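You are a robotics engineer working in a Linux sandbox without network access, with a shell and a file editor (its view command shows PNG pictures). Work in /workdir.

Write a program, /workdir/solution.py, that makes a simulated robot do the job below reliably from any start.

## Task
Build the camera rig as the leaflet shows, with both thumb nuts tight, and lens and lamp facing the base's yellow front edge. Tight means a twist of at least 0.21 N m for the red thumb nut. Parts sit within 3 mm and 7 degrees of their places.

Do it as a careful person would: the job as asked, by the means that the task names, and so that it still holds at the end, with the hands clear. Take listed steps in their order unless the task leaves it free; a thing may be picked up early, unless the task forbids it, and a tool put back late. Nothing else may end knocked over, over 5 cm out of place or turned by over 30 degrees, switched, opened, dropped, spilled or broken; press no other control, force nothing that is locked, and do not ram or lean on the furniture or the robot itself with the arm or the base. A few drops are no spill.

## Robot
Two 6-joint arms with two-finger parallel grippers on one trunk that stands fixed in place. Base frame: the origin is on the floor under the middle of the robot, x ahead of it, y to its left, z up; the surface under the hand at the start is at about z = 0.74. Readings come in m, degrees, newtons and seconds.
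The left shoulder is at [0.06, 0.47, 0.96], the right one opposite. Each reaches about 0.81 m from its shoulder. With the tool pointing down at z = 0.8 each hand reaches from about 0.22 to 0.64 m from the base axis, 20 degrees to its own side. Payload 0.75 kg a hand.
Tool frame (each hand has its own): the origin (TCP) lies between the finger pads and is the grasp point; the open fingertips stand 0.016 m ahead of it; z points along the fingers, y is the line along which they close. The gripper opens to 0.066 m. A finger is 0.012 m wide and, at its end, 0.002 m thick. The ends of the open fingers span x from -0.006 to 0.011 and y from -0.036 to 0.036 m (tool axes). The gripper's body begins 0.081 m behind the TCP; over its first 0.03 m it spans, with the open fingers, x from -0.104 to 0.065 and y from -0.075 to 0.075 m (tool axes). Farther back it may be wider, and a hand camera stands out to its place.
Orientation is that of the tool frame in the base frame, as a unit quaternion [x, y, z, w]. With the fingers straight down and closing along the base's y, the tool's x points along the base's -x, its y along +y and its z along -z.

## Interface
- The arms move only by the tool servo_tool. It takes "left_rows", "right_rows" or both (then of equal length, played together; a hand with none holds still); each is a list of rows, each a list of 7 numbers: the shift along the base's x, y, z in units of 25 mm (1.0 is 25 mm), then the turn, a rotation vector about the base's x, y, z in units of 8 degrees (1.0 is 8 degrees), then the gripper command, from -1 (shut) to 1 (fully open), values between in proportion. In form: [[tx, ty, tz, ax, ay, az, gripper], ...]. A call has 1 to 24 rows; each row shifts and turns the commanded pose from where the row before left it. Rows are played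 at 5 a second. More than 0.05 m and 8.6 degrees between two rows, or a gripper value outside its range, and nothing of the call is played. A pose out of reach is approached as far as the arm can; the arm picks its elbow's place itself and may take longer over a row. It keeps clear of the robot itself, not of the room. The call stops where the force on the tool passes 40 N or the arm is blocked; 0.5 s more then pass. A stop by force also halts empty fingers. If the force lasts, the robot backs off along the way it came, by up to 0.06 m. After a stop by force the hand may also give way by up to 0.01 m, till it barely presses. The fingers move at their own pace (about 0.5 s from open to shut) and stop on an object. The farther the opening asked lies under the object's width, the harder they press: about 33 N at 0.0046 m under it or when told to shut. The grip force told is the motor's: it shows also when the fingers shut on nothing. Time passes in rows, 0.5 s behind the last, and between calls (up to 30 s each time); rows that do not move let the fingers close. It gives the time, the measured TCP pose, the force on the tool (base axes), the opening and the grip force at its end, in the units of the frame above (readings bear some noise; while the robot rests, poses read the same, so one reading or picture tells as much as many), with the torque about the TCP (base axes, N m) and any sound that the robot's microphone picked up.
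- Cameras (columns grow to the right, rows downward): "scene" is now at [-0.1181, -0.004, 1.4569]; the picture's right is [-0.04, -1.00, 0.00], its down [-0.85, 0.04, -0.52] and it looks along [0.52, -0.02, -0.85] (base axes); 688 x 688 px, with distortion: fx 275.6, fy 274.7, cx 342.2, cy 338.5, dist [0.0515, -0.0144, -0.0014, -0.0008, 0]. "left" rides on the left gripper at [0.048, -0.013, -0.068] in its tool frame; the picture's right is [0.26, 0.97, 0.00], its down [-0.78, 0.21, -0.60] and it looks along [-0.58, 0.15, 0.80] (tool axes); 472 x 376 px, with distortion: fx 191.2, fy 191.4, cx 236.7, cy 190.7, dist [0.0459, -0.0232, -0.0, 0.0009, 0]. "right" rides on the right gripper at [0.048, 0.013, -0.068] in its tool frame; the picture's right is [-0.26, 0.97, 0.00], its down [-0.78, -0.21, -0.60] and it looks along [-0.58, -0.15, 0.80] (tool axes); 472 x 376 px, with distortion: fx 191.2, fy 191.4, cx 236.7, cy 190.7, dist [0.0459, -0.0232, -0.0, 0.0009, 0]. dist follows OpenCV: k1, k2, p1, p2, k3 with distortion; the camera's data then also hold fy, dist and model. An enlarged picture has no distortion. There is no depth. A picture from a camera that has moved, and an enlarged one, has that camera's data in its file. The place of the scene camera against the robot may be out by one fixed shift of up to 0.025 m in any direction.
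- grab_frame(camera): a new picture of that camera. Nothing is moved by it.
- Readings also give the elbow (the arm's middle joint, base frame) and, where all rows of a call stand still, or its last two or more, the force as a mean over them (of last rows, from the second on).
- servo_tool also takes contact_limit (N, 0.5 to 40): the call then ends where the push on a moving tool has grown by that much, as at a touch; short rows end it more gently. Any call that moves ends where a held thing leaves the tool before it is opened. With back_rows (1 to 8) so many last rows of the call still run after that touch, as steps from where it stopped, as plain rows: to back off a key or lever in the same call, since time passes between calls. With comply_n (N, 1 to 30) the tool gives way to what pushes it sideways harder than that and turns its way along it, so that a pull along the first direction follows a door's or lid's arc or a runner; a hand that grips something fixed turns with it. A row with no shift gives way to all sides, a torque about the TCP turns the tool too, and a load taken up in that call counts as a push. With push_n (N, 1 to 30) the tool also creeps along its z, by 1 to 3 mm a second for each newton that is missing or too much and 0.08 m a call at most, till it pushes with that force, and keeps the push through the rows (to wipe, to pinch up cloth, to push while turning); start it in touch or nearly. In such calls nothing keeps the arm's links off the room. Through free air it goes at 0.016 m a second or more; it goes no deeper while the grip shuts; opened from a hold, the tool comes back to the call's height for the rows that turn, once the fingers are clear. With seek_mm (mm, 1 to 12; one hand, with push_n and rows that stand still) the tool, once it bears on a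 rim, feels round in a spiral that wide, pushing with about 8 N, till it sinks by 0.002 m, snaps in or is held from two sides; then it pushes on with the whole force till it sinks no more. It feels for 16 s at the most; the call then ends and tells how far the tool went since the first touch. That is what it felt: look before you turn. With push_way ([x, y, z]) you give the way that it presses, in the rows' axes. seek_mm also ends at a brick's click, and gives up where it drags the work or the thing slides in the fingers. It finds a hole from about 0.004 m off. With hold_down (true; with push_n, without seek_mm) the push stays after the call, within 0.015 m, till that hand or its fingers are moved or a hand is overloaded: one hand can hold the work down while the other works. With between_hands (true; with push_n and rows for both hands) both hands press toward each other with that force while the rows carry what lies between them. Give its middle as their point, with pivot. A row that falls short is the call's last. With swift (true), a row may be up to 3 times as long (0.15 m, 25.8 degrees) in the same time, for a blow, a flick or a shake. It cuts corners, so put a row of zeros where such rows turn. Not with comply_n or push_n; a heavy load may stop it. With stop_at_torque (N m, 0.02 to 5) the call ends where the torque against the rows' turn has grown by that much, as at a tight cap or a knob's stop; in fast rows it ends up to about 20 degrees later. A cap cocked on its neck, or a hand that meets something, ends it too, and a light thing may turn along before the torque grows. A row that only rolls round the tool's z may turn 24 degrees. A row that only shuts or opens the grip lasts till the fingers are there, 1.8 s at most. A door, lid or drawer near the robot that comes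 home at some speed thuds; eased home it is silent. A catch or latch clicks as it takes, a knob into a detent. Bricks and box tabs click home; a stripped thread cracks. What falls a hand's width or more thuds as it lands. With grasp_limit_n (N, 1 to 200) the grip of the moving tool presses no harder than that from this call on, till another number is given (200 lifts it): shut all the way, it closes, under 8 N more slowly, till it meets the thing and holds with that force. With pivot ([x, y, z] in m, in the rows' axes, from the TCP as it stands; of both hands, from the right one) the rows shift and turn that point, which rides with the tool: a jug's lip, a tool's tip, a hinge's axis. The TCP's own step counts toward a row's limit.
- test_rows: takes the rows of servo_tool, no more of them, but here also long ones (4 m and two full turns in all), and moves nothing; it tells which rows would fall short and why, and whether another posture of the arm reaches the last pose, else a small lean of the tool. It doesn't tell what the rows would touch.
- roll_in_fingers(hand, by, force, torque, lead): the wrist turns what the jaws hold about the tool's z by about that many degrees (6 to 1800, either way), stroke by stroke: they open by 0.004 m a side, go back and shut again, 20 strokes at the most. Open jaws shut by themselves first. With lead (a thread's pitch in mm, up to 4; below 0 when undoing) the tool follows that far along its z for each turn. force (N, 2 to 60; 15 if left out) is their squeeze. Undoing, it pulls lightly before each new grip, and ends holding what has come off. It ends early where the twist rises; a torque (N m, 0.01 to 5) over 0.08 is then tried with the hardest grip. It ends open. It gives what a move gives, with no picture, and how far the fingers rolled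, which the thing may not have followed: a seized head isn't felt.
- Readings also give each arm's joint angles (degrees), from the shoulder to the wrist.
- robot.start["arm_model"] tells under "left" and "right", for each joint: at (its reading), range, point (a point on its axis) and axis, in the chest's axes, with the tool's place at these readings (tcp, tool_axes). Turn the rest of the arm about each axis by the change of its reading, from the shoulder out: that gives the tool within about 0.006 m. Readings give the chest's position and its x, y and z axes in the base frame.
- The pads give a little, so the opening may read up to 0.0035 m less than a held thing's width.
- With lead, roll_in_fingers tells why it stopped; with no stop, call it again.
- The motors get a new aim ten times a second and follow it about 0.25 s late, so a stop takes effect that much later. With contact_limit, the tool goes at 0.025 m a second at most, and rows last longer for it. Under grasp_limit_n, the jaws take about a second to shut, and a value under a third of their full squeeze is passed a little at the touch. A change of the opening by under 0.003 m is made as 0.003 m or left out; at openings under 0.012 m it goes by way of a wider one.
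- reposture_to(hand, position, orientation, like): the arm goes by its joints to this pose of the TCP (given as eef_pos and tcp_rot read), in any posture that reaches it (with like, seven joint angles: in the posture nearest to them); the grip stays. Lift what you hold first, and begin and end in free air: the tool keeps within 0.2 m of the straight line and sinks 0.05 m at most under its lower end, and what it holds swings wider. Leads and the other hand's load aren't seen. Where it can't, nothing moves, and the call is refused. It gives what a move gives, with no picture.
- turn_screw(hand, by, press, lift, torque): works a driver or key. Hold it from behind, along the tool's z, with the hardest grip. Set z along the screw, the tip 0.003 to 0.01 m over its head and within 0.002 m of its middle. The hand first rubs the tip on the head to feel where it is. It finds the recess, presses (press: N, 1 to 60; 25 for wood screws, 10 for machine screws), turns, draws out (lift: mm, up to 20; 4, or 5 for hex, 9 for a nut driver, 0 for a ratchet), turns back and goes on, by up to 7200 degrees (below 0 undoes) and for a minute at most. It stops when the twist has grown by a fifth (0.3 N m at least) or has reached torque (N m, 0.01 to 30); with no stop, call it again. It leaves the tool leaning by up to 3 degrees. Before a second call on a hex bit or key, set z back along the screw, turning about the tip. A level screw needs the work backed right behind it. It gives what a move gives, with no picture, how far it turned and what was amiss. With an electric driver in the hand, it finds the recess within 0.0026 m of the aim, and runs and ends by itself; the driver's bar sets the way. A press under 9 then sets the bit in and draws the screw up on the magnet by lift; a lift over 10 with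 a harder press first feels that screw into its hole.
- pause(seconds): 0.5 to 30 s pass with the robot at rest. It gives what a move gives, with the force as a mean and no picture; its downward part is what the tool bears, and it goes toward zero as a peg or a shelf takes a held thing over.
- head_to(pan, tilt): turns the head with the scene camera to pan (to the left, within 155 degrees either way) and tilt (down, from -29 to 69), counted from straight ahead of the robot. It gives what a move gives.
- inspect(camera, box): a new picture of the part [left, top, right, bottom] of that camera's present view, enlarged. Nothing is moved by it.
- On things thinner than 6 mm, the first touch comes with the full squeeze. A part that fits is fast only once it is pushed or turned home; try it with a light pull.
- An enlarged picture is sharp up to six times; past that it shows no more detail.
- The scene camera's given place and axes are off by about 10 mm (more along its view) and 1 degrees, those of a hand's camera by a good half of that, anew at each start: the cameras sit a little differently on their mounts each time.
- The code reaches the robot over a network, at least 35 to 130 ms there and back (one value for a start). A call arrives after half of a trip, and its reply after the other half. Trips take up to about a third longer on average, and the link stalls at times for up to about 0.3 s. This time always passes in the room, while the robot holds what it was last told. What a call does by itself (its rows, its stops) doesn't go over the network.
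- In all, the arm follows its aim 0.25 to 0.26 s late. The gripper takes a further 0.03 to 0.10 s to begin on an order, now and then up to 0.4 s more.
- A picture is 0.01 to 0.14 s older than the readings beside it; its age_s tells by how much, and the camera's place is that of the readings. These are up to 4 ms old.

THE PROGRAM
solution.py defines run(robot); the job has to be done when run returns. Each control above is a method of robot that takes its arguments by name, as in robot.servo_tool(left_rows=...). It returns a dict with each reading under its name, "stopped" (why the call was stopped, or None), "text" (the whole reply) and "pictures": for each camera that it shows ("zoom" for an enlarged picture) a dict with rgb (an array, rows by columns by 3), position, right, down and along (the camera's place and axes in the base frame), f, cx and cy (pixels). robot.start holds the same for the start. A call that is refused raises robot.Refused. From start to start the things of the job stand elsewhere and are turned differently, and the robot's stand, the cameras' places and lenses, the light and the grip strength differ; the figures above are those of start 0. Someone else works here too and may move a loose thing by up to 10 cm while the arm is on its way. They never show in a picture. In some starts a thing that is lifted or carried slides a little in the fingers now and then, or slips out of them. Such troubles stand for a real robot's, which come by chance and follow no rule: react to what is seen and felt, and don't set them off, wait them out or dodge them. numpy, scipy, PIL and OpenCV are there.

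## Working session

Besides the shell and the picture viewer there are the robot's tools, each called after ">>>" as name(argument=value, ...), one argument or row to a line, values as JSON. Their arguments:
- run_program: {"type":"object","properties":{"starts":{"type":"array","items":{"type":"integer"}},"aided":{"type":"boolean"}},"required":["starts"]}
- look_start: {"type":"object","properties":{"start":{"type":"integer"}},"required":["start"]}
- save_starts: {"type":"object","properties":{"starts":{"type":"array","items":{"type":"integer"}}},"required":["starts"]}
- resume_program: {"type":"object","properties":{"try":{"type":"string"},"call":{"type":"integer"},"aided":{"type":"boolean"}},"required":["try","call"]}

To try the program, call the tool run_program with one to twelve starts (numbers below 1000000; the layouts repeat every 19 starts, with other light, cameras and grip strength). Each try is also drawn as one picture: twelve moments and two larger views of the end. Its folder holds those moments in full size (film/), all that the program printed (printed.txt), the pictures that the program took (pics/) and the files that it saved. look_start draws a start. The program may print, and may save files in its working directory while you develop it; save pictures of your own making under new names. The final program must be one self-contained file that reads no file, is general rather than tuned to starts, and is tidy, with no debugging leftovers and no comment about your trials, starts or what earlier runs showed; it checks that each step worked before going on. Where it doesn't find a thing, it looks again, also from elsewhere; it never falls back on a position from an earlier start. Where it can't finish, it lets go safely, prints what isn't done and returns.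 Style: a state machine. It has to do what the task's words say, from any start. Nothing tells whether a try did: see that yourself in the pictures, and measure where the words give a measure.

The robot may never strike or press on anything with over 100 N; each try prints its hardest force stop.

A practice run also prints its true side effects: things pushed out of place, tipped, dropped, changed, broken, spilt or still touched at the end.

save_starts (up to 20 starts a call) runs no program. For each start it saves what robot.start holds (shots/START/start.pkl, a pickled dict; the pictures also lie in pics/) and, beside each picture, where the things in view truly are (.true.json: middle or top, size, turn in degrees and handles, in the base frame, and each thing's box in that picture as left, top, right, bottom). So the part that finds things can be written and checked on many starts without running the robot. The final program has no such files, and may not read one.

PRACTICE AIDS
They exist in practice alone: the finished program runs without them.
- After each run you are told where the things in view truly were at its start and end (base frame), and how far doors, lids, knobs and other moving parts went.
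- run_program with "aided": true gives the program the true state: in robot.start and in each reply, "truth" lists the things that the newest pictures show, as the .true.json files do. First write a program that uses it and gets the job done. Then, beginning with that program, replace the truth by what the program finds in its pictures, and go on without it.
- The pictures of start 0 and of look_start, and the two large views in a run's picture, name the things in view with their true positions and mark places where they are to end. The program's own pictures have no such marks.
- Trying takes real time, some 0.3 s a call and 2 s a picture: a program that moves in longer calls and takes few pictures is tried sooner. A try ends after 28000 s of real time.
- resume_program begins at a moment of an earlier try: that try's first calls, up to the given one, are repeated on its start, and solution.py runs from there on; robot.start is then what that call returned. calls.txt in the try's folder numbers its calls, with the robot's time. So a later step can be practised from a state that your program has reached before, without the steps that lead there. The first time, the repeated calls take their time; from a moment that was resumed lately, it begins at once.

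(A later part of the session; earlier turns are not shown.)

```bash
cd /workdir; cat src/70_plan.py
```

```text
# ---------------------------------------------------------------- planning

HOVER = 0.045
PLATFORM = Body("platform", Shape(block((700, 1400, 200), (-172, 0, 650), BLACK)))


def backed(hand, way):
    return shifted(hand, -way * hand[..., :3, 2])


@functools.cache
def hand_skin(opening):
    """Points on the hand, and the room that each is to keep."""
    fingers = [np.r_[end.skin(8 * MM), root.skin(18 * MM)] + [0, side * opening / 2, 0] for side, (end, root) in FINGERS.items()]
    points = np.concatenate(fingers + [PALM.skin(24 * MM), Shape(block((30, 46, 30), (51, 0, -93), BLACK)).skin(16 * MM)])
    return points, np.minimum(1 * MM + 0.06 * (15.5 * MM - points[:, 2]), 15 * MM)


Grasps = collections.namedtuple("Grasps", "holds widths openings costs")


@functools.cache
def grasps_of(kind):
    """All the ways to hold a kind of part: its pose in the hand, the width, the opening beforehand and a cost."""
    rows = []
    for (axis, width, point, cost), side, step in itertools.product(kind.grips, (-1, 1), range(24)):
        closing, along = side * np.eye(3)[axis], rot_about(axis, step * 15 * DEG)[:, axis - 1]
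        R = np.c_[np.cross(closing, along), closing, along]
        hand = pose(np.array(point) * MM - R @ PAD, R)
        for gap in (7, 3.5) if width < 56 else (5,):
            opening = min((width + 2 * gap) * MM, WIDEST)
            (points, room), shut = hand_skin(opening), hand_skin(width * MM)[0]
            if kind.shape.distance(carry(hand, shut)).min() > -0.8 * MM and all(
                    (kind.shape.distance(carry(backed(hand, way), points)) > 0.6 * room).all() for way in (0, 0.015, 0.03)):
                rows.append((inv(hand), width * MM, opening, cost + 0.1 * (7 - gap)))
    return Grasps(*map(np.array, zip(*rows)))


class Move:
    """One pick and set-down: the arm, the part's pose in its hand, and the spot that it goes to (None is its seat)."""

    def __init__(self, part, arm, grasps, index, twin=0, goal_twin=0, spot=None, cost=0):
        self.part, self.arm, self.spot, self.cost = part, arm, spot, cost
        self.hold = grasps.holds[index] @ inv(part.kind.twins[goal_twin])
        self.twin = part.kind.twins[twin] @ inv(part.kind.twins[goal_twin])
        self.width, self.opening = grasps.widths[index], grasps.openings[index]

    @property
    def grip(self):
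        return self.part.pose @ inv(self.hold)

    @property
    def goal(self):
        return self.part.home if self.spot is None else self.spot

    @property
    def foot(self):
        """Where the held part's origin is in the hand."""
        return self.part.local[:3, 3]

    @property
    def height(self):
        return self.part.pose[2, 3] - self.goal[2, 3]

    @property
    def slip(self):
        """How far the pads are from where they were meant to hold the part, in the part's axes."""
        return carry(inv(self.part.local), PAD) - carry(inv(self.hold), PAD)

    def secure(self):
        """Whether more than the very fingertips hold the part."""
        pads = PAD + np.outer((-1, 1), (0, self.width / 2 - 1.5 * MM, 0))
        return norm(self.slip) < 4 * MM or self.part.shape.distance(carry(inv(self.part.local), pads)).max() < 0.3 * MM

    def over_goal(self, height):
        """The hand's pose that has the held part so high over its goal."""
        return shifted(self.goal, height * UP) @ inv(self.part.local)


def cheapest(moves):
    return min(moves, key=lambda move: move.cost, default=None)


class Planner:
    """Chooses grasps, resting places and ways that keep the arm in reach and off everything."""

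    def __init__(self, bench):
        self.bench, self.spurned = bench, []

    def clearance(self, points, room, but=()):
        """For each set of points, by how much the nearest of them keeps more than its room."""
        bench, flat = self.bench, points.reshape(-1, 3)
        far = np.minimum(flat[:, 2] - TABLE_Z, np.maximum(bench.chart.at(bench.chart.from_tall, flat), flat[:, 2] - TABLE_Z - 0.28))
        for thing in bench.things + [PLATFORM]:
            if thing not in but:
                local = carry(inv(thing.pose), flat)
                near = np.flatnonzero(np.all(np.abs(local - thing.shape.centre) < thing.shape.high - thing.shape.centre + 0.035, axis=1))
                if len(near):
                    far[near] = np.minimum(far[near], thing.shape.distance(local[near]))
        return np.minimum((far.reshape(points.shape[:-1]) - room).min(axis=-1), 0.02)

    def arm_clearance(self, arm, q, opening, but=()):
        points, room = hand_skin(opening)
        T = arm.pose_at(q)
        wrist, fore = T[:, :3, 3] - WRIST * T[:, :3, 2], (rot_z(q[:, 0]) @ rot_y(q[:, 1] + q[:, 2]))[..., 2]
        forearm = wrist[:, None] - fore[:, None] * np.linspace(0, FOREARM, 10)[:, None]
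        points = np.concatenate([points @ np.swapaxes(T[:, :3, :3], 1, 2) + T[:, None, :3, 3], forearm], axis=1)
        return self.clearance(points, np.r_[room, np.full(10, 0.034)], but)

    def posture_costs(self, arm, hands, lift):
        """What it costs to have the hand in these poses and a bit above them: leaning, bad sight, stretched joints, past trouble."""
        q = arm.joints_for(np.array([hands, shifted(hands, lift * UP), backed(hands, HOVER)]))
        spare = leeway(q).min(axis=0)
        lean = np.arccos(np.clip(-hands[..., 2, 2], -1, 1))
        costs = (lean / (55 * DEG)) ** 2 + 1.5 * np.maximum(hands[..., 2, 0], 0) + ramp(spare, 25 * DEG, 0) ** 2
        for T in self.spurned:
            costs = costs + (norm(hands[..., :3, 3] - T[:3, 3]) < 0.07) * ramp((hands[..., :3, :3] * T[:3, :3]).sum(axis=(-1, -2)), 2, 3)
        return np.where((spare > 0) & (lean < 100 * DEG) & (np.abs(q - q[0]).max(axis=(0, -1)) < 30 * DEG), costs, np.inf)

    def site_costs(self, arm, part, grasps, T, lift, wanted=True):
        """For each grasp, the least cost of having the part at T, and the twin of the part that gives it."""
        hands = T @ part.kind.twins @ inv(grasps.holds)[:, None]
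        costs = np.where(np.reshape(wanted, (-1, 1)), self.posture_costs(arm, hands, lift), np.inf)
        if part.kind.round:
            costs[costs > np.sort(costs, axis=1)[:, 7:8]] = np.inf
        for opening in np.unique(grasps.openings):
            which = np.isfinite(costs) & (grasps.openings == opening)[:, None]
            for height, way in ((0, 0), (lift, 0), (0, HOVER / 2), (0, HOVER)):
                if which.any():
                    clear = self.arm_clearance(arm, arm.joints_for(backed(shifted(hands[which], height * UP), way)), opening, [part])
                    costs[which] += np.where(clear > 0, 0.3 * ramp(clear, 4 * MM, 0), np.inf)
                    which &= np.isfinite(costs)
        return costs.min(axis=1), costs.argmin(axis=1)

    def seat_costs(self, arm, part, grasps):
        """As site_costs, for the seat. A nut has to lie on the axis about which the hand rolls."""
        on_axis = (grasps.holds[:, 2, 2] < -0.995) & (norm(grasps.holds[:, :2, 3]) < 2.5 * MM)
        return self.site_costs(arm, part, grasps, part.home, part.depth + 0.012, on_axis | (part.kind is not NUT))

    @staticmethod
    def _best(part, arm, grasps, start, end, spot):
        total = grasps.costs + start[0] + end[0]
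        index = total.argmin()
        return Move(part, arm, grasps, index, start[1][index], end[1][index], spot, total[index])

    def move_for(self, part):
        """The next move for a part: straight to its seat, or else to a place from which it gets there more easily."""
        arms, grasps = list(self.bench.arms.values()), grasps_of(part.kind)
        picks = {arm: self.site_costs(arm, part, grasps, part.pose, HOVER) for arm in arms}
        places = {arm: self.seat_costs(arm, part, grasps) for arm in arms}
        if all(np.isinf(costs).all() for costs, _ in places.values()):
            raise Lost(f"the seat of the {part.name} is out of reach")
        best = cheapest(self._best(part, arm, grasps, picks[arm], places[arm], None) for arm in arms)
        least = best.cost
        for count, point in enumerate(self.free_spots(part)):
            if least < 4 + count:
                break
            for spot, cost in self._halts(part, point):
                there = {arm: self.site_costs(arm, part, grasps, spot, HOVER, np.isfinite(picks[arm][0]) | np.isfinite(places[arm][0]))
                         for arm in arms}
                first = cheapest(self._best(part, arm, grasps, picks[arm], there[arm], spot) for arm in arms)
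                second = cheapest(self._best(part, arm, grasps, there[arm], places[arm], None) for arm in arms)
                gain = part.remoteness(part.pose) - part.remoteness(spot)
                cost += 2.5 + first.cost + min(second.cost, 60 - gain if gain > 2 else np.inf)
                if cost < least:
                    best, least = first, cost
        if not np.isfinite(best.cost):
            raise Lost(f"no way to take the {part.name} to its place")
        return best

    def move_at_seat(self, part):
        """A grasp on a part that is in its seat."""
        grasps, part.seat = grasps_of(part.kind), pose(part.seat[:3, 3], part.spin)
        ends = {arm: self.seat_costs(arm, part, grasps) for arm in self.bench.arms.values()}
        best = cheapest(self._best(part, arm, grasps, end, end, None) for arm, end in ends.items())
        if not np.isfinite(best.cost):
            raise Lost(f"no way to the {part.name}")
        return best

    def move_on(self, move, to_seat):
        """A new move for a part that is in the hand: to its seat if that is wanted and can be done, else to a free place."""
        part, arm = move.part, move.arm
        grasps = Grasps(*(np.array([value]) for value in (part.local, move.width, move.opening, 0)))
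        best = self._best(part, arm, grasps, (0, [0]), self.seat_costs(arm, part, grasps), None)
        if not to_seat or best.cost > 5:
            as_held = pose(R=part.pose[:3, :3]) @ pose(-part.shape.centre)
            as_held = shifted(as_held, -carry(as_held, part.shape.corners)[:, 2].min() * UP)
            best = cheapest(self._best(part, arm, grasps, (cost, [0]), self.site_costs(arm, part, grasps, spot, HOVER), spot)
                            for point in itertools.islice(self.free_spots(part), 3)
                            for spot, cost in self._halts(part, point, [(as_held, 2 * np.pi, 10)]))
        if best is None or not np.isfinite(best.cost):
            raise Lost(f"no place to set the {part.name} down")
        return best

    def free_spots(self, part):
        """Roomy places on the table, a tray or the base: by turns one that is handy for both arms, and one for the nearer arm.

        A nut is handed over on the bar, since the bar keeps the hands from the places round it.
        """
        bench, size = self.bench, min(part.shape.radius, 0.06)
        if part.kind is NUT and bench.bar.seated:
            yield from carry(bench.bar.pose, np.array([(x, 0, 14) for x in (-28, 28, -92, 92)]) * MM)
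        grid = np.mgrid[0.22:0.58:0.01, -0.6:0.42:0.01, 1:2].reshape(3, -1).T
        grid[:, 2] = np.array([level_of(floor) for floor in bench.floors])[bench.floor_under(grid)]
        disc = np.concatenate([circle(2 * share * size + 0.004, 12) for share in (0.3, 0.7, 1)]) @ np.eye(2, 3)
        points = grid[:, None] + disc
        level = np.abs(self.clearance(points.reshape(-1, 1, 3) + MM * UP, MM, [part])).reshape(len(grid), -1).max(axis=1) < 0.6 * MM
        grid = grid[level & (bench.chart.free(grid) > size + 0.03)]
        around = np.concatenate([circle(2 * size + more, 16) for more in (0.03, 0.07, 0.11)]) @ np.eye(2, 3)
        crowded = np.mean(self.clearance((grid[:, None] + 0.022 * UP + around)[:, :, None], 0, [part]) < 8 * MM, axis=1)
        far = np.array([norm(grid[:, :2] - arm.shoulder[:2] - arm.error[6:8]) for arm in bench.arms.values()])
        own = far[np.argmin([norm(part.centre - arm.shoulder) for arm in bench.arms.values()])]
        costs = np.array([far.max(axis=0), np.abs(own - 0.4)]) + 0.15 * crowded
        for turn in (0, 1, 0, 0, 1, 0, 0, 0):
            if np.isfinite(costs).any():
                point = grid[costs[turn].argmin()]
                costs[:, norm(grid - point) < 0.05] = np.inf
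                yield point

    def _halts(self, part, point, more=()):
        """Poses in which the part may be laid down at a point, each with a cost."""
        stances = [(rest, repeat, 0.25 / steady) for rest, repeat, steady in part.kind.rests if steady > 7 * DEG]
        for rest, repeat, cost in stances + list(more):
            for yaw in np.arange(0, repeat - 0.01, 30 * DEG):
                T = pose(point, rot_z(yaw)) @ rest
                if self.clearance(carry(T, part.kind.skin)[None] + 0.01 * UP, 0.005, [part]) > 0:
                    yield T, cost

    def route(self, arm, goal):
        """Joint angles that lead to the goal, over whatever stands between."""
        ends, tried = np.array([arm.hand.pose, goal]), []
        for rise, draw in ((0, 0), (0.02, 0), (0.05, 0), (0.09, 0.03), (0.14, 0.06), (0.2, 0.1), (0.27, 0.15)):
            over = shifted(ends, draw * unit((arm.shoulder - ends[:, :3, 3]) * [1, 1, 0]))
            over[:, 2, 3] = np.maximum(ends[:, 2, 3], ends[:, 2, 3].min() + rise)
            way = np.vstack([arm.q, np.clip(arm.joints_for(over), JOINT_LOW, JOINT_HIGH), arm.joints_for(goal)])
            q = np.concatenate([np.linspace(a, b, int(np.abs(b - a).max() / (1.5 * DEG)) + 2) for a, b in zip(way, way[1:])])
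            T = arm.pose_at(q)
            clear = self.arm_clearance(arm, q, arm.opening, [arm.held])
            if arm.held:
                load = T @ arm.held.local
                points = arm.held.kind.skin[::2] @ np.swapaxes(load[:, :3, :3], 1, 2) + load[:, None, :3, 3]
                clear = np.minimum(clear, self.clearance(points, 3 * MM, [arm.held]))
            gone = norm(T[:, None, :3, 3] - ends[:, :3, 3]) + 0.05 * np.abs(q[:, None] - way[[0, -1]]).max(axis=-1)
            wanted = np.minimum((np.minimum(clear[[0, -1]], 0.004) - MM + 0.25 * gone).min(axis=1), 0.015)
            tried.append(((clear - wanted).min(), way[1:]))
            if tried[-1][0] >= 0:
                break
        return max(tried, key=lambda route: route[0])[1]


class Haul:
    """Plans the straight pulls that bring the heavy base within reach. Here a place of the base is (x, y, yaw)."""

    CORNER, CELL, SIZE = np.array([0.2, -0.35, 0]), np.array([0.01, 0.01, 5 * DEG]), (50, 70, 72)
    GONE = 0.01 * np.arange(24)

    def __init__(self, planner):
        self.planner, self.bench = planner, planner.bench
        self.shoulders = np.array([arm.shoulder[:2] + arm.error[6:8] for arm in self.bench.arms.values()])
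        T = self.poses(self.CORNER + np.moveaxis(np.indices(self.SIZE), 0, -1) * self.CELL)
        self.room = np.tile(self._room(T[:, :, :36]), 2)
        self.costs = ndimage.gaussian_filter(self.hardship(T), 0.7, mode=("nearest", "nearest", "wrap"))

    @staticmethod
    def poses(places):
        return pose(places * [1, 1, 0] + TABLE_Z * UP, rot_z(places[..., 2]))

    def _room(self, T):
        """How far the base's rim stays from other things and from the table's edge."""
        chart, corners = self.bench.chart, np.c_[rectangle(*2 * BASE.shape.high[:2]), np.zeros(4)]
        cells = chart.points(TABLE_Z + 0.012)
        free = (self.planner.clearance(cells[:, :, None], 0, [self.bench.base]) > 2 * MM) & (chart.from_edge > 0)
        rim = np.linspace(corners, np.roll(corners, 1, axis=0), 10, endpoint=False).reshape(-1, 3)
        return chart.at(chart.distances(free), T[..., None, :3, 3] + rim @ np.swapaxes(T[..., :3, :3], -1, -2)).min(axis=-1)

    def _at(self, table, places):
        cells = np.moveaxis(np.round((places - self.CORNER) / self.CELL).astype(int), -1, 0)
        return table.ravel()[np.ravel_multi_index(cells, self.SIZE, mode=("clip", "clip", "wrap"))]

    def hardship(self, T):
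        """How hard the rest of the job is with the base in these poses. The nuts need an upright hand."""
        total = 0
        for part in self.bench.parts:
            seat = T @ part.seat_on(self.bench.base)
            away = seat[..., None, :2, 3] - self.shoulders
            own = away[..., norm(part.centre[:2] - self.shoulders).argmin(), :]
            total = total + (np.maximum(norm(own) - 0.52, 0) / 0.14) ** 2
            if part.kind is BAR:
                total = total + 6 * ramp(norm(own) - 0.1 * dot(unit(own), seat[..., :2, 0]) ** 2, 0.54, 0.575)
            if part.kind is NUT:
                total = total + 1.5 * ramp(norm(own), 0.55, 0.57) + (np.maximum(norm(away).min(axis=-1) - 0.545, 0) / 0.008) ** 2
        return total

    def _pulls(self, places, point):
        """From each place, in each direction: the places on the way when this point of the base is pulled, and each arm's costs.

        The base swings about the fingers as a trailer does; pushed, it swerves. The arm's aim leads
        the hand sideways, and has to stay off the robot's platform.
        """
        ways = rot_z(np.arange(24) * 15 * DEG)[:, :, 0]
        turns = [np.zeros(len(ways))]
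        for step in np.diff(self.GONE):
            turns.append(turns[-1] + step * np.cross(rot_z(turns[-1]) @ point, ways)[:, 2] / (point @ point + 0.085 ** 2))
        turns = np.transpose(turns)
        onward = np.swapaxes(rot_z(places[:, 2]), 1, 2)[:, None]
        pulled = point + self.GONE[:, None] * ways[:, None]
        paths = places[:, None, None] + (pulled - rot_z(turns) @ point + turns[..., None] * UP) @ onward
        room = self._at(self.room, paths)
        scrape = np.where(room < np.minimum(room[..., :1] - 4 * MM, 4 * MM), np.inf, 0.15 * ramp(room, 0.016, 0))
        costs = 0.8 + (2 + 5 * ramp(-ways @ unit(point), 0, 1)[:, None]) * self.GONE + turns ** 2 + np.cumsum(scrape, axis=-1)
        held = (places[:, None, None] + pulled @ onward)[..., :2]
        away = held - self.shoulders[:, None, None, None]
        across = unit(away)[..., ::-1] * [-1, 1]
        nearest = held[..., 0] + np.minimum(0.05 * dot((ways[:, None] @ onward)[..., :2], across) * across[..., 0], 0)
        return paths, costs + np.maximum.accumulate(4 * ramp(norm(away), 0.56, 0.66) + 20 * ramp(nearest, 0.25, 0.23), axis=-1)

    def _outlook(self, places, points, hindrances):
        """The least that the job may cost from each place, with one more pull or without."""
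        least = self._at(self.costs, places)
        for point, hindrance in zip(points, hindrances):
            paths, costs = self._pulls(places, point)
            least = np.minimum(least, ((costs + 1.1 * self._at(self.costs, paths)).min(axis=(2, 3)) + 1 + hindrance).min(axis=0))
        return least

    def plan(self):
        """A grip on the base and the poses through which to pull it; None where it is best left as it is.

        What hinders a grip now is taken to hinder it still after a short pull.
        """
        planner, base, grasps, arms = self.planner, self.bench.base, grasps_of(BASE), list(self.bench.arms.values())
        held = (inv(grasps.holds) @ np.r_[PAD, 1])[:, :3].round(4) * [1, 1, 0]
        points, place = np.unique(held, axis=0), np.r_[base.pose[:2, 3], np.arctan2(base.pose[1, 0], base.pose[0, 0])]
        starts = np.array([grasps.costs + planner.site_costs(arm, base, grasps, base.pose, 0)[0] for arm in arms])
        starts = np.where(np.all(held == points[:, None], axis=-1)[:, None], starts, np.inf)
        best, least = (None, None), self.hardship(base.pose)
        for point, start in zip(points, starts):
            paths, costs = self._pulls(place[None], point)
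            paths, costs = paths[0], costs[:, 0] + 0.5 * start.min(axis=1)[:, None, None]
            T, outlook = self.poses(paths), np.full(paths.shape[:2], np.inf)
            ends = (costs.min(axis=0) < least) & (self.GONE > 0.015) & (np.arange(len(self.GONE)) % 2 == 0)
            still = ramp(norm((paths[ends] - place) * [1, 1, 0.1]), 0.12, 0.04)
            outlook[ends] = self._outlook(paths[ends], points, np.minimum(0.5 * starts.min(axis=2), 10)[..., None] * still)
            for arm, index, cost in zip(arms, start.argmin(axis=1), costs):
                strain = np.maximum.accumulate(planner.posture_costs(arm, T @ inv(grasps.holds[index]), 0), axis=1)
                total = cost + outlook + 0.3 * strain
                way, length = np.unravel_index(total.argmin(), total.shape)
                if total[way, length] < least:
                    best, least = (Move(base, arm, grasps, index), T[way, :length + 1]), total[way, length]
        return best
```

```bash
cd /workdir; cat src/80_job.py
```

```text
# ---------------------------------------------------------------- the job

PITCH, TIGHT = 1.25 * MM, 0.21
STROKE = np.array([-150, 165]) * DEG
PATIENCE = 8
HEAD_AIMS = [(0, 54), (15, 48), (-15, 48)]
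FIRST_LOOKS = [(-35, 0.4, 1.0, 0), (-30, 0.44, 0.97, 70), (-45, 0.46, 0.97, -70)]
LOOKOUTS = [(azimuth, out, 1.02, roll) for out, roll in ((0.3, 0), (0.52, 150)) for azimuth in (-55, -25, 5)]


def spread(shift, rise, turn):
    return np.r_[np.array([shift, shift, rise]) * MM, np.full(3, turn * DEG)]


def upright(arm, azimuth, out, height, roll=0):
    """The hand pointing down, at an azimuth that counts away from the other arm."""
    R = rot_z(azimuth * DEG * np.sign(arm.shoulder[1]))
    return pose(arm.shoulder * [1, 1, 0] + R @ [out, 0, height], R @ rot_y(np.pi) @ rot_z(roll * DEG))


class Job:
    """The state machine: each state does one thing, checks it and returns the next state."""

    def __init__(self, robot):
        self.robot = robot
        self.arms = {side: Arm(robot, side) for side in SIDES}
        self.bench = Bench(self.arms)
        self.cameras = Cameras(robot, self.arms)
        self.sight = Sight(self.cameras, self.bench)
        self.planner = Planner(self.bench)
        self.part, self.move, self.way = self.bench.base, None, None
        self.troubles, self.moves = collections.Counter(), collections.Counter()
        self.tries = self.checks = self.knocks = 0
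        self.free_twists = []

    def run(self):
        state = self.prepare
        while state:
            state = self.step(state)

    def step(self, state):
        try:
            return state()
        except (Lost, self.robot.Refused) as trouble:
            self.note(trouble)
            self.knocks += isinstance(trouble, Stopped)
            if state == self.finish:
                return self.report
            return self.recover if self.troubles[self.part] < 2 * PATIENCE else self.finish

    # Small steps that the states share

    def note(self, trouble):
        print(trouble)
        self.troubles[self.part] += 1

    def travel(self, arm, goal):
        for other in self.arms.values():
            if other is not arm:
                self.park(other)
        arm.swing(self.planner.route(arm, goal))

    def park(self, arm):
        goal = upright(arm, 40, 0.28, 1.08)
        if norm(arm.hand.pose[:3, 3] - goal[:3, 3]) > 0.05:
            arm.swing(self.planner.route(arm, goal))
        if not arm.aim_known:
            arm.regain_aim()

    def survey(self):
        for arm in self.arms.values():
            self.park(arm)
        self.sight.survey()

    def review(self):
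        """Takes back the steps whose parts no longer seem to be in their seats, and tells whether there are any."""
        doubtful = self.sight.doubtful()
        for part in doubtful:
            part.done = False
        return bool(doubtful)

    def begin(self, move):
        self.move, self.tries = move, 0
        self.moves[move.part] += 1
        move.part.relabel(move.twin)

    def count_try(self, most, failure):
        self.tries += 1
        if self.tries > most:
            raise Lost(failure)

    def approach(self):
        """Brings the open hand to a little behind its grasp."""
        move = self.move
        move.arm.opening = move.opening
        self.travel(move.arm, backed(move.grip, HOVER))

    def take(self):
        """Lines the hand up with the part by sight and shuts it on the part."""
        move = self.move
        arm, part = move.arm, move.part
        planned = part.pose
        self.sight.confirm(arm, part)
        if part.kind.apart(part.pose, planned) > 15 * MM:
            raise Lost(f"the {part.name} lies otherwise than it seemed")
        arm.slide(backed(move.grip, 0.02))
        self.sight.confirm(arm, part)
        arm.settle(backed(move.grip, 0.02), PAD, spread(1, 2, 1))
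        arm.slide(move.grip, pace=0.006)
        self.sight.look(arm, part)
        arm.settle(move.grip, PAD, spread(1, 1, 1.2))
        self.shut()

    def shut(self):
        move = self.move
        move.arm.set_fingers(move.width - 4 * MM if move.part.kind is WINDSCREEN else 0)
        if not self.holding():
            raise Lost(f"the {move.part.name} is not between the fingers")

    def holding(self):
        arm = self.move.arm
        return arm.width > arm.opening + MM and -5 * MM < arm.width - self.move.width < 2.5 * MM

    def open_up(self):
        arm = self.move.arm
        arm.press(0, PAD)
        arm.held = None
        arm.set_fingers(self.move.opening)

    def let_go(self):
        self.open_up()
        self.move.arm.slide(backed(self.move.arm.hand.pose, HOVER), pace=0.008)

    def watch(self, slack=1.0):
        """Looks at the held part over its goal. Once it has slid in the fingers, other than downward, it needs a new plan."""
        move = self.move
        if move.spot is not None:
            self.sight.look(move.arm, move.part, slack, move.goal)
        else:
            self.sight.confirm(move.arm, move.part, slack, move.goal)
            slip = np.minimum(move.slip, (np.inf, np.inf, 0))
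            if norm(slip) > (4 if move.part.kind is NUT else 8) * MM or angle_between(move.part.local[:3, 2], move.hold[:3, 2]) > 9 * DEG:
                raise Lost(f"the {move.part.name} has slid in the fingers")

    def set_down(self, level, beyond, offset=0):
        """Lines the held part up over its goal by sight, for a dip that meets the goal at this level, and dips beyond that."""
        move = self.move
        arm, tolerance = move.arm, spread(0.6, 2.5, min(1.5, 0.08 / move.part.shape.radius))

        def hover(height):
            meeting = arm.joints_for(shifted(move.over_goal(level), offset))
            return arm.pose_at(arm.dipped(meeting, move.foot, -np.clip(height, 7 * MM, 10 * MM)))

        arm.slide(hover(8.5 * MM), pace=0.006)
        for _ in range(3):
            self.watch()
            near = np.all(np.abs(arm.miss(hover(move.height - level), move.foot)) < 4 * tolerance)
            for _ in range(2):
                arm.settle(hover(move.height - level), move.foot, tolerance, tries=3)
            if near:
                break
        arm.dip(move.foot, move.height - level + beyond)

    # States

    def prepare(self):
        for arm in self.arms.values():
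            arm.regain_aim()
            self.cameras.calibrate(arm)
            arm.swing([arm.joints_for(upright(arm, 40, 0.28, 1.08))])
        return self.locate

    def locate(self):
        """Finds the things with the scene camera, and each hand among them with its own."""
        self.cameras.aim_head(*HEAD_AIMS[self.troubles[self.part] % len(HEAD_AIMS)])
        self.survey()
        for arm in self.arms.values():
            for lookout in FIRST_LOOKS:
                self.travel(arm, upright(arm, *lookout))
                self.sight.register(arm, self.sight.views(arm))
        return self.choose

    def choose(self):
        """Takes up the first step of the leaflet that is not done; the base is first pulled within reach."""
        bench, self.move = self.bench, None
        if self.moves[bench.base] < 6 and not any(part.seated for part in bench.parts):
            move, self.way = Haul(self.planner).plan()
            if move:
                self.begin(move)
                return self.drag
        part = next((part for part in bench.parts if not part.done), None)
        if part is None:
            return self.check
        if part is not self.part:
            self.part, self.planner.spurned = part, []
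        if self.troubles[part] >= PATIENCE or self.moves[part] >= 2 * PATIENCE:
            return self.finish
        if not part.found:
            return self.search
        self.begin(self.planner.move_at_seat(part) if part.seated else self.planner.move_for(part))
        return self.revisit if part.seated else self.pick

    def search(self):
        """Looks for a part with the hands' cameras, from above and from behind. Failing that, it may be in its seat."""
        part, self.part.refuted = self.part, []
        best, place = 0.3, part.pose if part.found else None
        for arm, lookout in itertools.product(self.arms.values(), LOOKOUTS):
            goal = upright(arm, *lookout)
            if best < 0.5 and self.planner.arm_clearance(arm, arm.joints_for(goal[None]), arm.opening) > 0.01:
                self.travel(arm, goal)
                worth = self.sight.seek(arm, part)
                if worth > best:
                    best, place = worth, part.pose
        if place is None:
            part.sit(part.home)
            raise Lost(f"the {part.name} is not in sight")
        part.lay(place)
        part.found = True
        return self.choose

    def drag(self):
        arm, base = self.move.arm, self.bench.base
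        self.approach()
        self.take()
        hold = inv(arm.hand.pose) @ base.pose
        arm.tow(base.pose @ inv(self.way[0]) @ self.way @ inv(hold))
        base.put(arm.hand.pose @ hold)
        self.let_go()
        self.survey()
        return self.choose

    def pick(self):
        move = self.move
        arm, part = move.arm, move.part
        self.approach()
        self.take()
        origin = part.pose
        part.put(origin, arm.hand)
        part.local[1, 3] -= carry(part.local @ inv(move.hold), PAD)[1]
        arm.held, self.knocks = part, 0
        arm.slide(shifted(arm.hand.pose, HOVER * UP), pace=0.007)
        self.sight.confirm(arm, part, slack=2)
        if move.secure():
            return self.carry
        print(f"the {part.name} has slid to the fingertips and is put back")
        move.spot = origin
        return self.lay_down

    def carry(self):
        move = self.move
        arm, part = move.arm, move.part
        if part.kind is NUT and move.spot is None:
            part.seat = part.seat @ pose(R=rot_z(arm.joints_for(move.over_goal(0))[5] - STROKE[0]))
        self.travel(arm, move.over_goal(0.025 if move.spot is not None else part.depth + 0.02))
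        self.watch(slack=2)
        return self.insert if move.spot is None else self.lay_down

    def lay_down(self):
        """Sets the part down on a free place, or back into its hole in the tray."""
        move = self.move
        arm, part = move.arm, move.part
        sunk = self.bench.sunk(part, move.goal)
        self.set_down(sunk, 3 * MM + 0.15 * sunk)
        if 2 * MM < move.height < sunk - 2 * MM:
            arm.slide(move.over_goal(-2 * MM), pace=0.004, touching=True)
        part.lay(shifted(move.goal, (part.pose[:3, 3] - move.goal[:3, 3]) * [1, 1, 0]))
        self.let_go()
        self.sight.confirm(arm, part, slack=2)
        return self.choose

    def insert(self):
        """Sets the part into the mouth of its seat. Where it meets the rim, it is lifted and tried a little aside."""
        move = self.move
        arm, part = move.arm, move.part
        offset = rot_z(self.tries * 2.4)[:, 0] * 0.5 * MM * np.sqrt(max(self.tries - 1, 0))
        self.count_try(9, f"the {part.name} does not go in")
        if move.height < part.depth + 0.008:
            arm.slide(shifted(arm.hand.pose, (part.depth + 0.014 - move.height) * UP), pace=0.006, touching=True)
        self.set_down(part.depth - MM, 6 * MM, offset)
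        if part.kind is NUT:
            return self.start_thread
        return self.push_home if move.height < part.depth - 3 * MM else self.insert

    def push_home(self):
        """Lowers the part for as long as it follows, and presses it where it sticks."""
        move = self.move
        arm, part = move.arm, move.part
        while True:
            height = move.height
            arm.slide(move.over_goal(max(height - 0.012, -0.004)), pace=0.004, touching=True)
            if height < 0.008 or move.height > height - 3 * MM:
                break
        for force in (8, 14, 19, 0):
            self.watch()
            if move.height < 1.8 * MM:
                part.sit(part.pose)
                self.let_go()
                return self.verify
            if move.height > part.depth - 3 * MM:
                break
            arm.press(force, move.foot)
        return self.insert

    def revisit(self):
        self.approach()
        return self.verify

    def verify(self):
        """Checks from the open hand that the part sits in its place."""
        arm, part = self.move.arm, self.move.part
        if not self.sight.look(arm, part, 4, part.home):
            part.lay(part.pose)
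            part.found = False
            raise Lost(f"the {part.name} is not in its seat")
        if part.kind is NUT and not part.tight:
            part.proud = np.clip(part.astray()[2], 0, part.depth)
        if not part.in_place():
            part.lay(part.pose)
            self.note(f"the {part.name} does not sit right")
            return self.choose
        if part.kind is NUT and not part.tight:
            self.take()
            return self.screw
        part.done = True
        return self.choose

    def start_thread(self):
        """Turns the nut while it bears on its stud. The thread has taken if it draws the nut down."""
        move = self.move
        arm, nut = move.arm, move.part
        before = move.height
        arm.roll(STROKE[1])
        drawn = before - move.height
        self.sight.look(arm, nut, 2, move.goal)
        on_stud = norm(nut.astray()[:2]) < 5 * MM and move.height < nut.depth + (0.5 if drawn > 0.6 * MM else -2) * MM
        if not on_stud:
            arm.roll(JOINT_LOW[5])
            arm.press(0, move.foot)
            arm.slide(shifted(arm.hand.pose, 0.008 * UP), touching=True)
            return self.insert
        nut.proud, nut.tight, self.tries = move.height, False, 0
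        nut.sit(nut.pose)
        return self.screw

    def screw(self):
        """One stroke on the nut: the open hand winds back, is centred by sight, grips and turns."""
        move = self.move
        arm, nut = move.arm, move.part
        self.count_try(12, "the nut does not get tight")
        self.open_up()
        arm.roll(STROKE[0])
        self.sight.confirm(arm, nut, slack=2)
        nut.proud = np.clip(nut.astray()[2], 0, nut.depth)
        turn = difference(arm.hand.pose, move.grip)[5]
        nut.relabel(pose(R=rot_z(np.round(turn / (45 * DEG)) * 45 * DEG)))
        arm.settle(pose(nut.pose[:3, 3], rot_z(np.arctan2(nut.pose[1, 0], nut.pose[0, 0]))) @ inv(move.hold), PAD, spread(0.7, 1, 1))
        self.shut()
        before = arm.q[5]
        try:
            arm.roll(STROKE[1], stop_at_torque=0.15)
            self.free_twists.append(arm.twist)
            state = self.screw
        except Stopped:
            state = self.tighten
        self.follow_nut(arm.q[5] - before)
        return state

    def follow_nut(self, turn):
        nut = self.move.part
        nut.proud = max(nut.proud - PITCH * turn / (2 * np.pi), 0)
        nut.local = nut.local @ pose(R=rot_z(-turn))
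        nut.local[2, 3] = nut.seat[2, 3] + nut.proud

    def tighten(self):
        """Turns on in small steps till the nut bears well over the twist asked for, or begins to force the fingers apart.

        The twist is what the motor reads beyond what it read in the free strokes.
        """
        arm, nut = self.move.arm, self.move.part
        friction = np.clip(np.median(self.free_twists or [0.15]), 0.05, 0.25)
        before, width, twist = arm.q[5], arm.width, 0
        for _ in range(25):
            if twist > 1.4 * TIGHT or arm.width > width + 0.7 * MM or arm.aim[5] > JOINT_HIGH[5] or not self.holding():
                break
            arm.roll(arm.aim[5] + (1.5 * TIGHT + friction - arm.twist) / STIFFNESS[5] + 0.2 * DEG)
            twist = max(twist, arm.twist - friction)
        self.follow_nut(arm.q[5] - before)
        if twist < 1.1 * TIGHT or nut.proud > 2.5 * MM:
            return self.screw
        nut.proud, nut.tight = 0, True
        self.let_go()
        return self.verify

    def recover(self):
        """Gets the hand clear and looks over the table again. A part that is still in the hand is carried on."""
        move = self.move
        if move:
            arm, part = move.arm, move.part
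            self.planner.spurned.append(arm.hand.pose)
            at_seat = part.carrier and norm(part.astray()[:2]) < 0.01 and part.astray()[2] < part.depth + 0.04
            arm.set_fingers(arm.opening)
            if arm.held and not part.seated and self.knocks < 2 and arm.width > max(arm.opening + MM, move.width - 0.012):
                arm.withdraw(shifted(arm.hand.pose, (0.03 + part.depth * at_seat) * UP))
                arm.regain_aim()
                self.sight.survey(with_parts=False)
                self.begin(self.planner.move_on(move, self.troubles[part] % 3 > 0 and self.troubles[part] < PATIENCE))
                return self.carry
            if arm.held and at_seat:
                part.sit(part.home)
            elif arm.held:
                part.lay(part.pose)
                part.found = False
            self.open_up()
            arm.withdraw(backed(arm.hand.pose, HOVER))
            self.move = None
        if not self.bench.base.found:
            return self.locate
        self.survey()
        self.review()
        stubborn = self.part.carrier and not self.part.seated and self.troubles[self.part] % 3 == 0
        return self.search if stubborn else self.choose

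    def check(self):
        """Looks at the whole rig with the hands out of the way; what seems amiss gets a closer look."""
        for arm in self.arms.values():
            self.park(arm)
        self.checks += 1
        return self.choose if self.checks < 3 and self.review() else self.finish

    def finish(self):
        for arm in self.arms.values():
            if arm.width < WIDEST - 3 * MM:
                arm.set_fingers(arm.width + 0.01)
            arm.held = None
            self.park(arm)
        return self.report

    def report(self):
        left = [part.name for part in self.bench.parts if not part.done]
        print("Not done: " + ", ".join(left) if left else "The rig is built.")


def run(robot):
    Job(robot).run()
```

```bash
cd /workdir; cat src/40_arms.py
```

```text
# ---------------------------------------------------------------- arms

UPPER_ARM, FOREARM, WRIST = np.array([0.06, 0, 0.3]), 0.3, 0.2
JOINT_LOW = np.array([-170, -95, 27, -165, 12, -170]) * DEG
JOINT_HIGH = np.array([170, 67, 165, 165, 122, 170]) * DEG
STIFFNESS = np.array([72, 240, 200, 55, 120, 20])
WIDEST = 0.066
PAD = np.array([2.5, 0, 11]) * MM


def finger_shapes(side):
    """A finger's pointed end and its root; side is 1 or -1 along the tool's y."""
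    def level(z, back, front, inner, outer):
        outline = np.array([[front, outer], [back, outer], [back, inner], [front, inner]]) * [1, side]
        return z, outline[::side]
    end = Piece([level(-33.4, -18.1, 18.2, 4.3, 22.9), level(15.5, -1.6, 8.7, 0, 0.6)], BLACK)
    root = Piece([level(-66, -19, 26, 7, 25), level(-58, -22, 29, 6.5, 25), level(-48, -21, 27, 5, 25),
                  level(-33, -18.5, 19, 3.8, 23.5)], BLACK)
    return Shape(end), Shape(root, block((32, 19, 16), (2, 16 * side, -82), BLACK))


FINGERS = {side: finger_shapes(side) for side in (-1, 1)}
PALM = Shape(block((48, 150, 30), (2, 0, -111), BLACK), block((64, 56, 110), (-4, 0, -222), BLACK),
             block((54, 48, 52), (-78, 0, -143), BLACK), block((30, 30, 25), (-42, 0, -135), BLACK),
             block((24, 30, 12), (36, 0, -90), BLACK))
HAND_CAMERA = Shape(block((18, 18, 20), (0, 0, -18), BLACK))
LINK = Shape(block((56, 60, 330), (0, 0, -15), BLACK))


def forward(q):
    """The tool's pose, from the shoulder, at these joint angles (one set, or a stack of them)."""
    q = np.moveaxis(np.asarray(q), -1, 0)
    upper = rot_z(q[0]) @ rot_y(q[1])
    fore = upper @ rot_y(q[2])
    R = fore @ rot_z(q[3]) @ rot_y(q[4]) @ rot_z(q[5])
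    return pose(upper @ UPPER_ARM + FOREARM * fore[..., 2] + WRIST * R[..., 2], R)


def backward(T):
    """The joint angles for a pose from the shoulder; out of reach, the arm is stretched toward it."""
    R = T[..., :3, :3]
    x, y, z = np.moveaxis(T[..., :3, 3] - WRIST * R[..., 2], -1, 0)
    upper, crook, out = norm(UPPER_ARM), np.arctan2(UPPER_ARM[0], UPPER_ARM[2]), np.hypot(x, y)
    bend = np.arccos(np.clip((out ** 2 + z ** 2 - upper ** 2 - FOREARM ** 2) / (2 * upper * FOREARM), -1, 1))
    pan = np.arctan2(y, x)
    lean = np.arctan2(out, z) - np.arctan2(FOREARM * np.sin(bend), upper + FOREARM * np.cos(bend)) - crook
    M = np.swapaxes(rot_z(pan) @ rot_y(lean + bend + crook), -1, -2) @ R
    return np.stack([pan, lean, bend + crook, np.arctan2(M[..., 1, 2], M[..., 0, 2]),
                     np.arccos(np.clip(M[..., 2, 2], -1, 1)), np.arctan2(M[..., 2, 1], -M[..., 2, 0])], axis=-1)


def jacobian(q):
    """How the tool shifts and turns with each joint."""
    T, moved = forward(q), forward(q + 1e-5 * np.eye(6))
    return np.c_[moved[:, :3, 3] - T[:3, 3], rot_log(moved[:, :3, :3] @ T[:3, :3].T)].T / 1e-5


def leeway(q):
    """How far the joint that is nearest to the end of its useful range is from it."""
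    return np.minimum(q - JOINT_LOW, JOINT_HIGH - q).min(axis=-1)


def camera_pose(picture):
    u, _, v = np.linalg.svd(np.c_[picture["right"], picture["down"], picture["along"]])
    return pose(picture["position"], u @ v)


class Lost(Exception):
    """A check has failed; the job goes back to looking."""


class Stopped(Lost):
    """The robot has ended a move by itself."""


class Arm:
    """One arm: it allows for the play of its joints and learns by sight where its hand truly is.

    q is what the motors read and aim is what they are told. error holds the joints' offsets, the
    shoulder's shift against the table, and a small rest that holds only near the present posture.
    """

    LOCAL_DOUBT = np.r_[[1.0 * MM] * 3, [0.3 * DEG] * 3]

    def __init__(self, robot, side):
        self.robot, self.side = robot, side
        self.shoulder = np.array(robot.start["arm_model"][side]["point"][1]) + robot.start["chest position"]
        self.hand = Body("hand", PALM)
        self.fingers = [Body("finger", FINGERS[s][0], parent=self.hand) for s in (-1, 1)]
        self.camera = Body(side, HAND_CAMERA, parent=self.hand)
        self.links = [Body("link", LINK), Body("link", LINK)]
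        roots = [Body("root", FINGERS[s][1], parent=finger) for s, finger in zip((-1, 1), self.fingers)]
        self.bodies = [self.hand, self.camera] + self.fingers + roots + self.links
        self.error = np.zeros(15)
        self.doubt = np.diag(np.r_[np.array([1.2, 0.6, 0.6, 2, 1.5, 2.5]) * DEG, 0.02, 0.02, 0.003, self.LOCAL_DOUBT] ** 2)
        self.lag = np.c_[np.zeros(6), [0.3, 0.26, 0.2, 0.1, 0.08, 0.2], [0, 2.3, 1.9, 0, 1.9, 0]] * DEG
        self.lag_doubt = np.tile(np.diag([0.1, 0.06, 1.0]) ** 2 * DEG ** 2, (6, 1, 1))
        self.q, self.opening, self.held = None, WIDEST, None
        self.read(robot.start)
        self.aim, self.aim_known = self.q.copy(), False
        self.mount = inv(shifted(forward(self.q), self.shoulder)) @ camera_pose(robot.start["pictures"][side])
        self.camera.local = self.mount

    # What is known of the arm

    def read(self, reply):
        self.angles = list(reply[self.side + "_joint angles"])
        q = np.delete(self.angles, 2) * DEG
        q *= [-1, 1, 1, -1, 1, -1] if self.side == "left" else 1
        if self.q is not None:
            keep = np.r_[np.ones(9), np.full(6, np.exp(-norm(q - self.q) / 0.8))]
            self.error *= keep
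            self.doubt = self.doubt * np.outer(keep, keep) + np.diag((1 - keep ** 2) * np.r_[np.zeros(9), self.LOCAL_DOUBT] ** 2)
        self.q, self.width, self.twist = q, reply[self.side + "_width"], reply[self.side + "_wrist_torque"][2]
        for side, finger in zip((-1, 1), self.fingers):
            finger.local = pose((0, side * self.width / 2, 0))
        R = Rotation.from_quat(reply[self.side + "_tcp_rot"]).as_matrix()
        self.read_pose(pose(reply[self.side + "_eef_pos"], R), 0.03 * DEG)

    def read_pose(self, T, doubt):
        """Sharpens the joint angles, which may be out by doubt, with a reading of the tool's pose."""
        scale = np.r_[[0.1 * MM] * 3, [0.04 * DEG] * 3]
        J = jacobian(self.q) / scale[:, None]
        miss = difference(shifted(T, -self.shoulder), forward(self.q)) / scale
        self.q = self.q + np.linalg.solve(J.T @ J + np.eye(6) / doubt ** 2, J.T @ miss)
        self.place_bodies()

    def place_bodies(self):
        self.hand.local = self.pose_at(self.q)
        q, shoulder = self.q + self.error[:6], self.shoulder + self.error[6:9]
        upper = rot_z(q[0]) @ rot_y(q[1])
        self.links[0].local = pose(shoulder, upper)
        self.links[1].local = pose(shoulder + upper @ UPPER_ARM, upper @ rot_y(q[2]))

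    def pose_at(self, q):
        """Where the hand truly is when the motors read q."""
        T = forward(q + self.error[:6])
        return pose(T[..., :3, 3] + self.shoulder + self.error[6:9] + self.error[9:12], rot_exp(self.error[12:]) @ T[..., :3, :3])

    def joints_for(self, T):
        p = T[..., :3, 3] - self.shoulder - self.error[6:9] - self.error[9:12]
        return backward(pose(p, rot_exp(-self.error[12:]) @ T[..., :3, :3])) - self.error[:6]

    def prior(self):
        self.doubt[9:, 9:] += np.diag((0.3 * self.LOCAL_DOUBT) ** 2)
        J = self._effect()
        return Prior(self.hand, covariance=J @ self.doubt @ J.T)

    def learn(self, covariance):
        """Takes in the pose that a fit has given the hand."""
        J, seen = self._effect(), self.hand.local
        before = J @ self.doubt @ J.T
        gain = self.doubt @ J.T @ np.linalg.inv(before)
        self.doubt = self.doubt - gain @ (before - covariance) @ gain.T
        for _ in range(3):
            self.error = self.error + gain @ difference(seen, self.pose_at(self.q))
        self.place_bodies()

    def _effect(self):
        return np.c_[jacobian(self.q + self.error[:6]), np.eye(6, 3), np.eye(6)]

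    # Moving

    def drive(self, path, touching=False, **options):
        """Plays joint angles, one set for each row. A joint that has next to no way to go keeps its aim."""
        steps = np.diff(np.vstack([self.q, path]), axis=0)
        moving = np.abs(path - self.q).max(axis=0) > 0.04 * DEG
        causes = np.array([self._lag_causes(q, step) for q, step in zip(path, steps)])
        aims = np.where(moving, path + dot(causes, self.lag), self.aim)
        if len(path) > 1:
            aims = np.vstack([np.where(moving, aims[0] - steps[0], self.aim), aims])
        self.play(np.vstack([aims, aims[-1]]), **options)
        self.lag_doubt[:, 0, 0] += (0.04 * DEG) ** 2 + (0.002 * norm(steps.sum(axis=0))) ** 2
        if not touching:
            spread = dot(self.lag_doubt, causes[-1][:, None])
            gain = spread * (moving / (dot(spread, causes[-1]) + (0.08 * DEG) ** 2))[:, None]
            self.lag += gain * np.clip(self.aim - self.q - dot(causes[-1], self.lag), -0.7 * DEG, 0.7 * DEG)[:, None]
            self.lag[:, 1] = np.clip(self.lag[:, 1], 0.03 * DEG, 0.6 * DEG)
            self.lag_doubt -= gain[:, :, None] * spread[:, None]

    @staticmethod
    def _lag_causes(q, step):
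        """A joint rests behind its aim by a drift, by a play that grows with its load, and by the hand's weight."""
        J = jacobian(q)
        lever = J[2] + np.cross(J[3:].T, forward(q)[:3, :3] @ [-0.02, 0, -0.11])[:, 2]
        return np.c_[np.ones(6), np.sign(step) * (1 + 4 * np.abs(lever)), lever]

    def slack_aim(self):
        """The aim that holds the arm where it is, with no push."""
        return self.q + dot(self._lag_causes(self.q, np.zeros(6)), self.lag)

    def play(self, aims, **options):
        poses = forward(np.vstack([self.aim, aims]))
        rows = []
        for before, after in zip(poses, poses[1:]):
            step = difference(after, before)
            count = int(max(norm(step[:3]) / 0.048, norm(step[3:]) / (8.4 * DEG))) + 1
            rows += [np.r_[step[:3] / 0.025 / count, step[3:] / (8 * DEG) / count, self.opening / 0.033 - 1].tolist()] * count
        for first in range(0, len(rows), 24):
            reply = self.robot.servo_tool(**{self.side + "_rows": rows[first:first + 24]}, **options)
            self.read(reply)
            if reply["stopped"]:
                self.aim, self.aim_known = self.slack_aim(), False
                self.lag_doubt[:, 0, 0] += (0.6 * DEG) ** 2
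                raise Stopped(f"the {self.side} arm was stopped: {reply['stopped']}")
            if "out of reach" in reply["text"]:
                self.regain_aim()
                raise Stopped(f"the {self.side} arm cannot reach there")
        self.aim = aims[-1].copy()

    def regain_aim(self):
        """Sets the aim outright, after the robot has moved it by itself."""
        self.lag[:, 0] = 0
        self.aim, self.aim_known = self.slack_aim(), False
        T = shifted(forward(self.aim), self.shoulder)
        with contextlib.suppress(self.robot.Refused):
            self.read(self.robot.reposture_to(hand=self.side, position=T[:3, 3].tolist(), like=self.angles,
                                              orientation=Rotation.from_matrix(T[:3, :3]).as_quat().tolist()))
            self.aim_known = True

    def swing(self, way):
        """Goes through these joint angles at a brisk pace, easing in and out."""
        way = np.vstack([self.q, way])
        poses = forward(way)
        steps = np.array([difference(b, a) for a, b in zip(poses, poses[1:])])
        rows = np.max([norm(steps[:, :3]) / 0.03, norm(steps[:, 3:]) / (6 * DEG), np.abs(np.diff(way, axis=0)).max(axis=1) / (7 * DEG)], axis=0)
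        clock = np.r_[0, np.cumsum(rows + 1e-6)]
        count = int(clock[-1]) + 3
        speed = np.minimum(np.minimum(np.arange(1, count + 1), np.arange(count, 0, -1) - 0.5), 2.5)
        marks = clock[-1] * np.cumsum(speed) / speed.sum()
        self.drive(np.array([np.interp(marks, clock, joint) for joint in way.T]).T)

    def slide(self, goal, pace=0.012, **options):
        """Takes the hand along a straight line, by pace metres a row."""
        start = self.hand.pose
        step = difference(goal, start)
        count = int(max(norm(step[:3]), 0.15 * norm(step[3:])) / pace) + 1
        path = self.joints_for(np.array([nudged(start, step * (k + 1) / count) for k in range(count)]))
        if leeway(path).min() < -9 * DEG or np.abs(np.diff(np.vstack([self.q, path]), axis=0)).max() > 40 * DEG:
            raise Lost(f"the {self.side} arm cannot reach there")
        self.drive(path, **options)

    def withdraw(self, goal):
        """Goes a short way toward the goal, as far as the joints let it."""
        self.drive(np.linspace(self.q, np.clip(self.joints_for(goal), JOINT_LOW - 5 * DEG, JOINT_HIGH + 5 * DEG), 9)[1:], touching=True)

    def miss(self, goal, point):
        """How far a point of the hand's frame has to shift, and the hand to turn, to be at the goal."""
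        return np.r_[carry(goal, point) - carry(self.hand.pose, point), difference(goal, self.hand.pose)[3:]]

    def dipped(self, q, point, drop):
        """The joint angles at which a point of the hand is lower by drop. Only the shoulder bends, so the way is a sure one."""
        step = np.array([0, 0.01, 0, 0, 0, 0])
        return q + step * drop / (carry(self.pose_at(q), point) - carry(self.pose_at(q + step), point))[2]

    def dip(self, point, drop):
        self.drive(np.linspace(self.q, self.dipped(self.q, point, drop), int(drop / 0.003) + 2)[1:], touching=True)

    def settle(self, goal, point, tolerance, tries=5):
        """Brings the hand to the goal. The last bit is left to the wrist, whose steps are the finest."""
        for _ in range(tries):
            miss = self.miss(goal, point) / tolerance
            if np.abs(miss).max() < 1:
                return
            J = jacobian(self.q + self.error[:6])[:, 3:]
            J[:3] += np.cross(J[3:].T, self.hand.pose[:3, :3] @ point).T
            J /= tolerance[:, None]
            turn = np.linalg.lstsq(J, miss, rcond=None)[0]
            if np.abs(miss - J @ turn).max() < 0.8:
                self.drive((self.q + np.r_[0, 0, 0, turn])[None])
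            else:
                self.slide(goal)

    def tow(self, goals):
        """Pulls a heavy thing through these poses of the hand, leading by as much as the arm trails.

        The hand bears some of the weight, which eases the pull.
        """
        path, easing = self.joints_for(goals), self.joints_for(shifted(goals, 0.008 * UP))
        lead, end = self.aim - self.q, goals[-1, :3, 3]
        way = unit(end - goals[0, :3, 3])
        for k in list(range(1, len(path), 2)) + [-1] * 4:
            if (end - self.hand.pose[:3, 3]) @ way < 4 * MM:
                break
            try:
                self.play(np.linspace(self.aim, easing[k] + lead, 6)[1:])
            except Stopped:
                return
            lead = np.clip(lead + 0.6 * (path[k] - self.q), -6 * DEG, 6 * DEG)

    def press(self, force, point):
        """Aims so that a point of the hand pushes straight down with this force; at zero, the arm is relaxed."""
        load = -force * np.r_[UP, np.cross(self.hand.pose[:3, :3] @ point, UP)]
        aim = self.slack_aim() + load @ jacobian(self.q) / STIFFNESS
        self.play(np.linspace(self.aim, aim, 4)[[1, 2, 3, 3]])

    def roll(self, angle, **options):
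        """Turns the last joint alone, to this angle."""
        count = int(abs(angle - self.aim[5]) / (8 * DEG)) + 1
        self.play(np.linspace(self.aim, np.r_[self.aim[:5], angle], count + 1)[1:], **options)

    def set_fingers(self, opening, **options):
        self.opening = min(opening, WIDEST)
        self.play(np.tile(self.aim, (3, 1)), **options)
```

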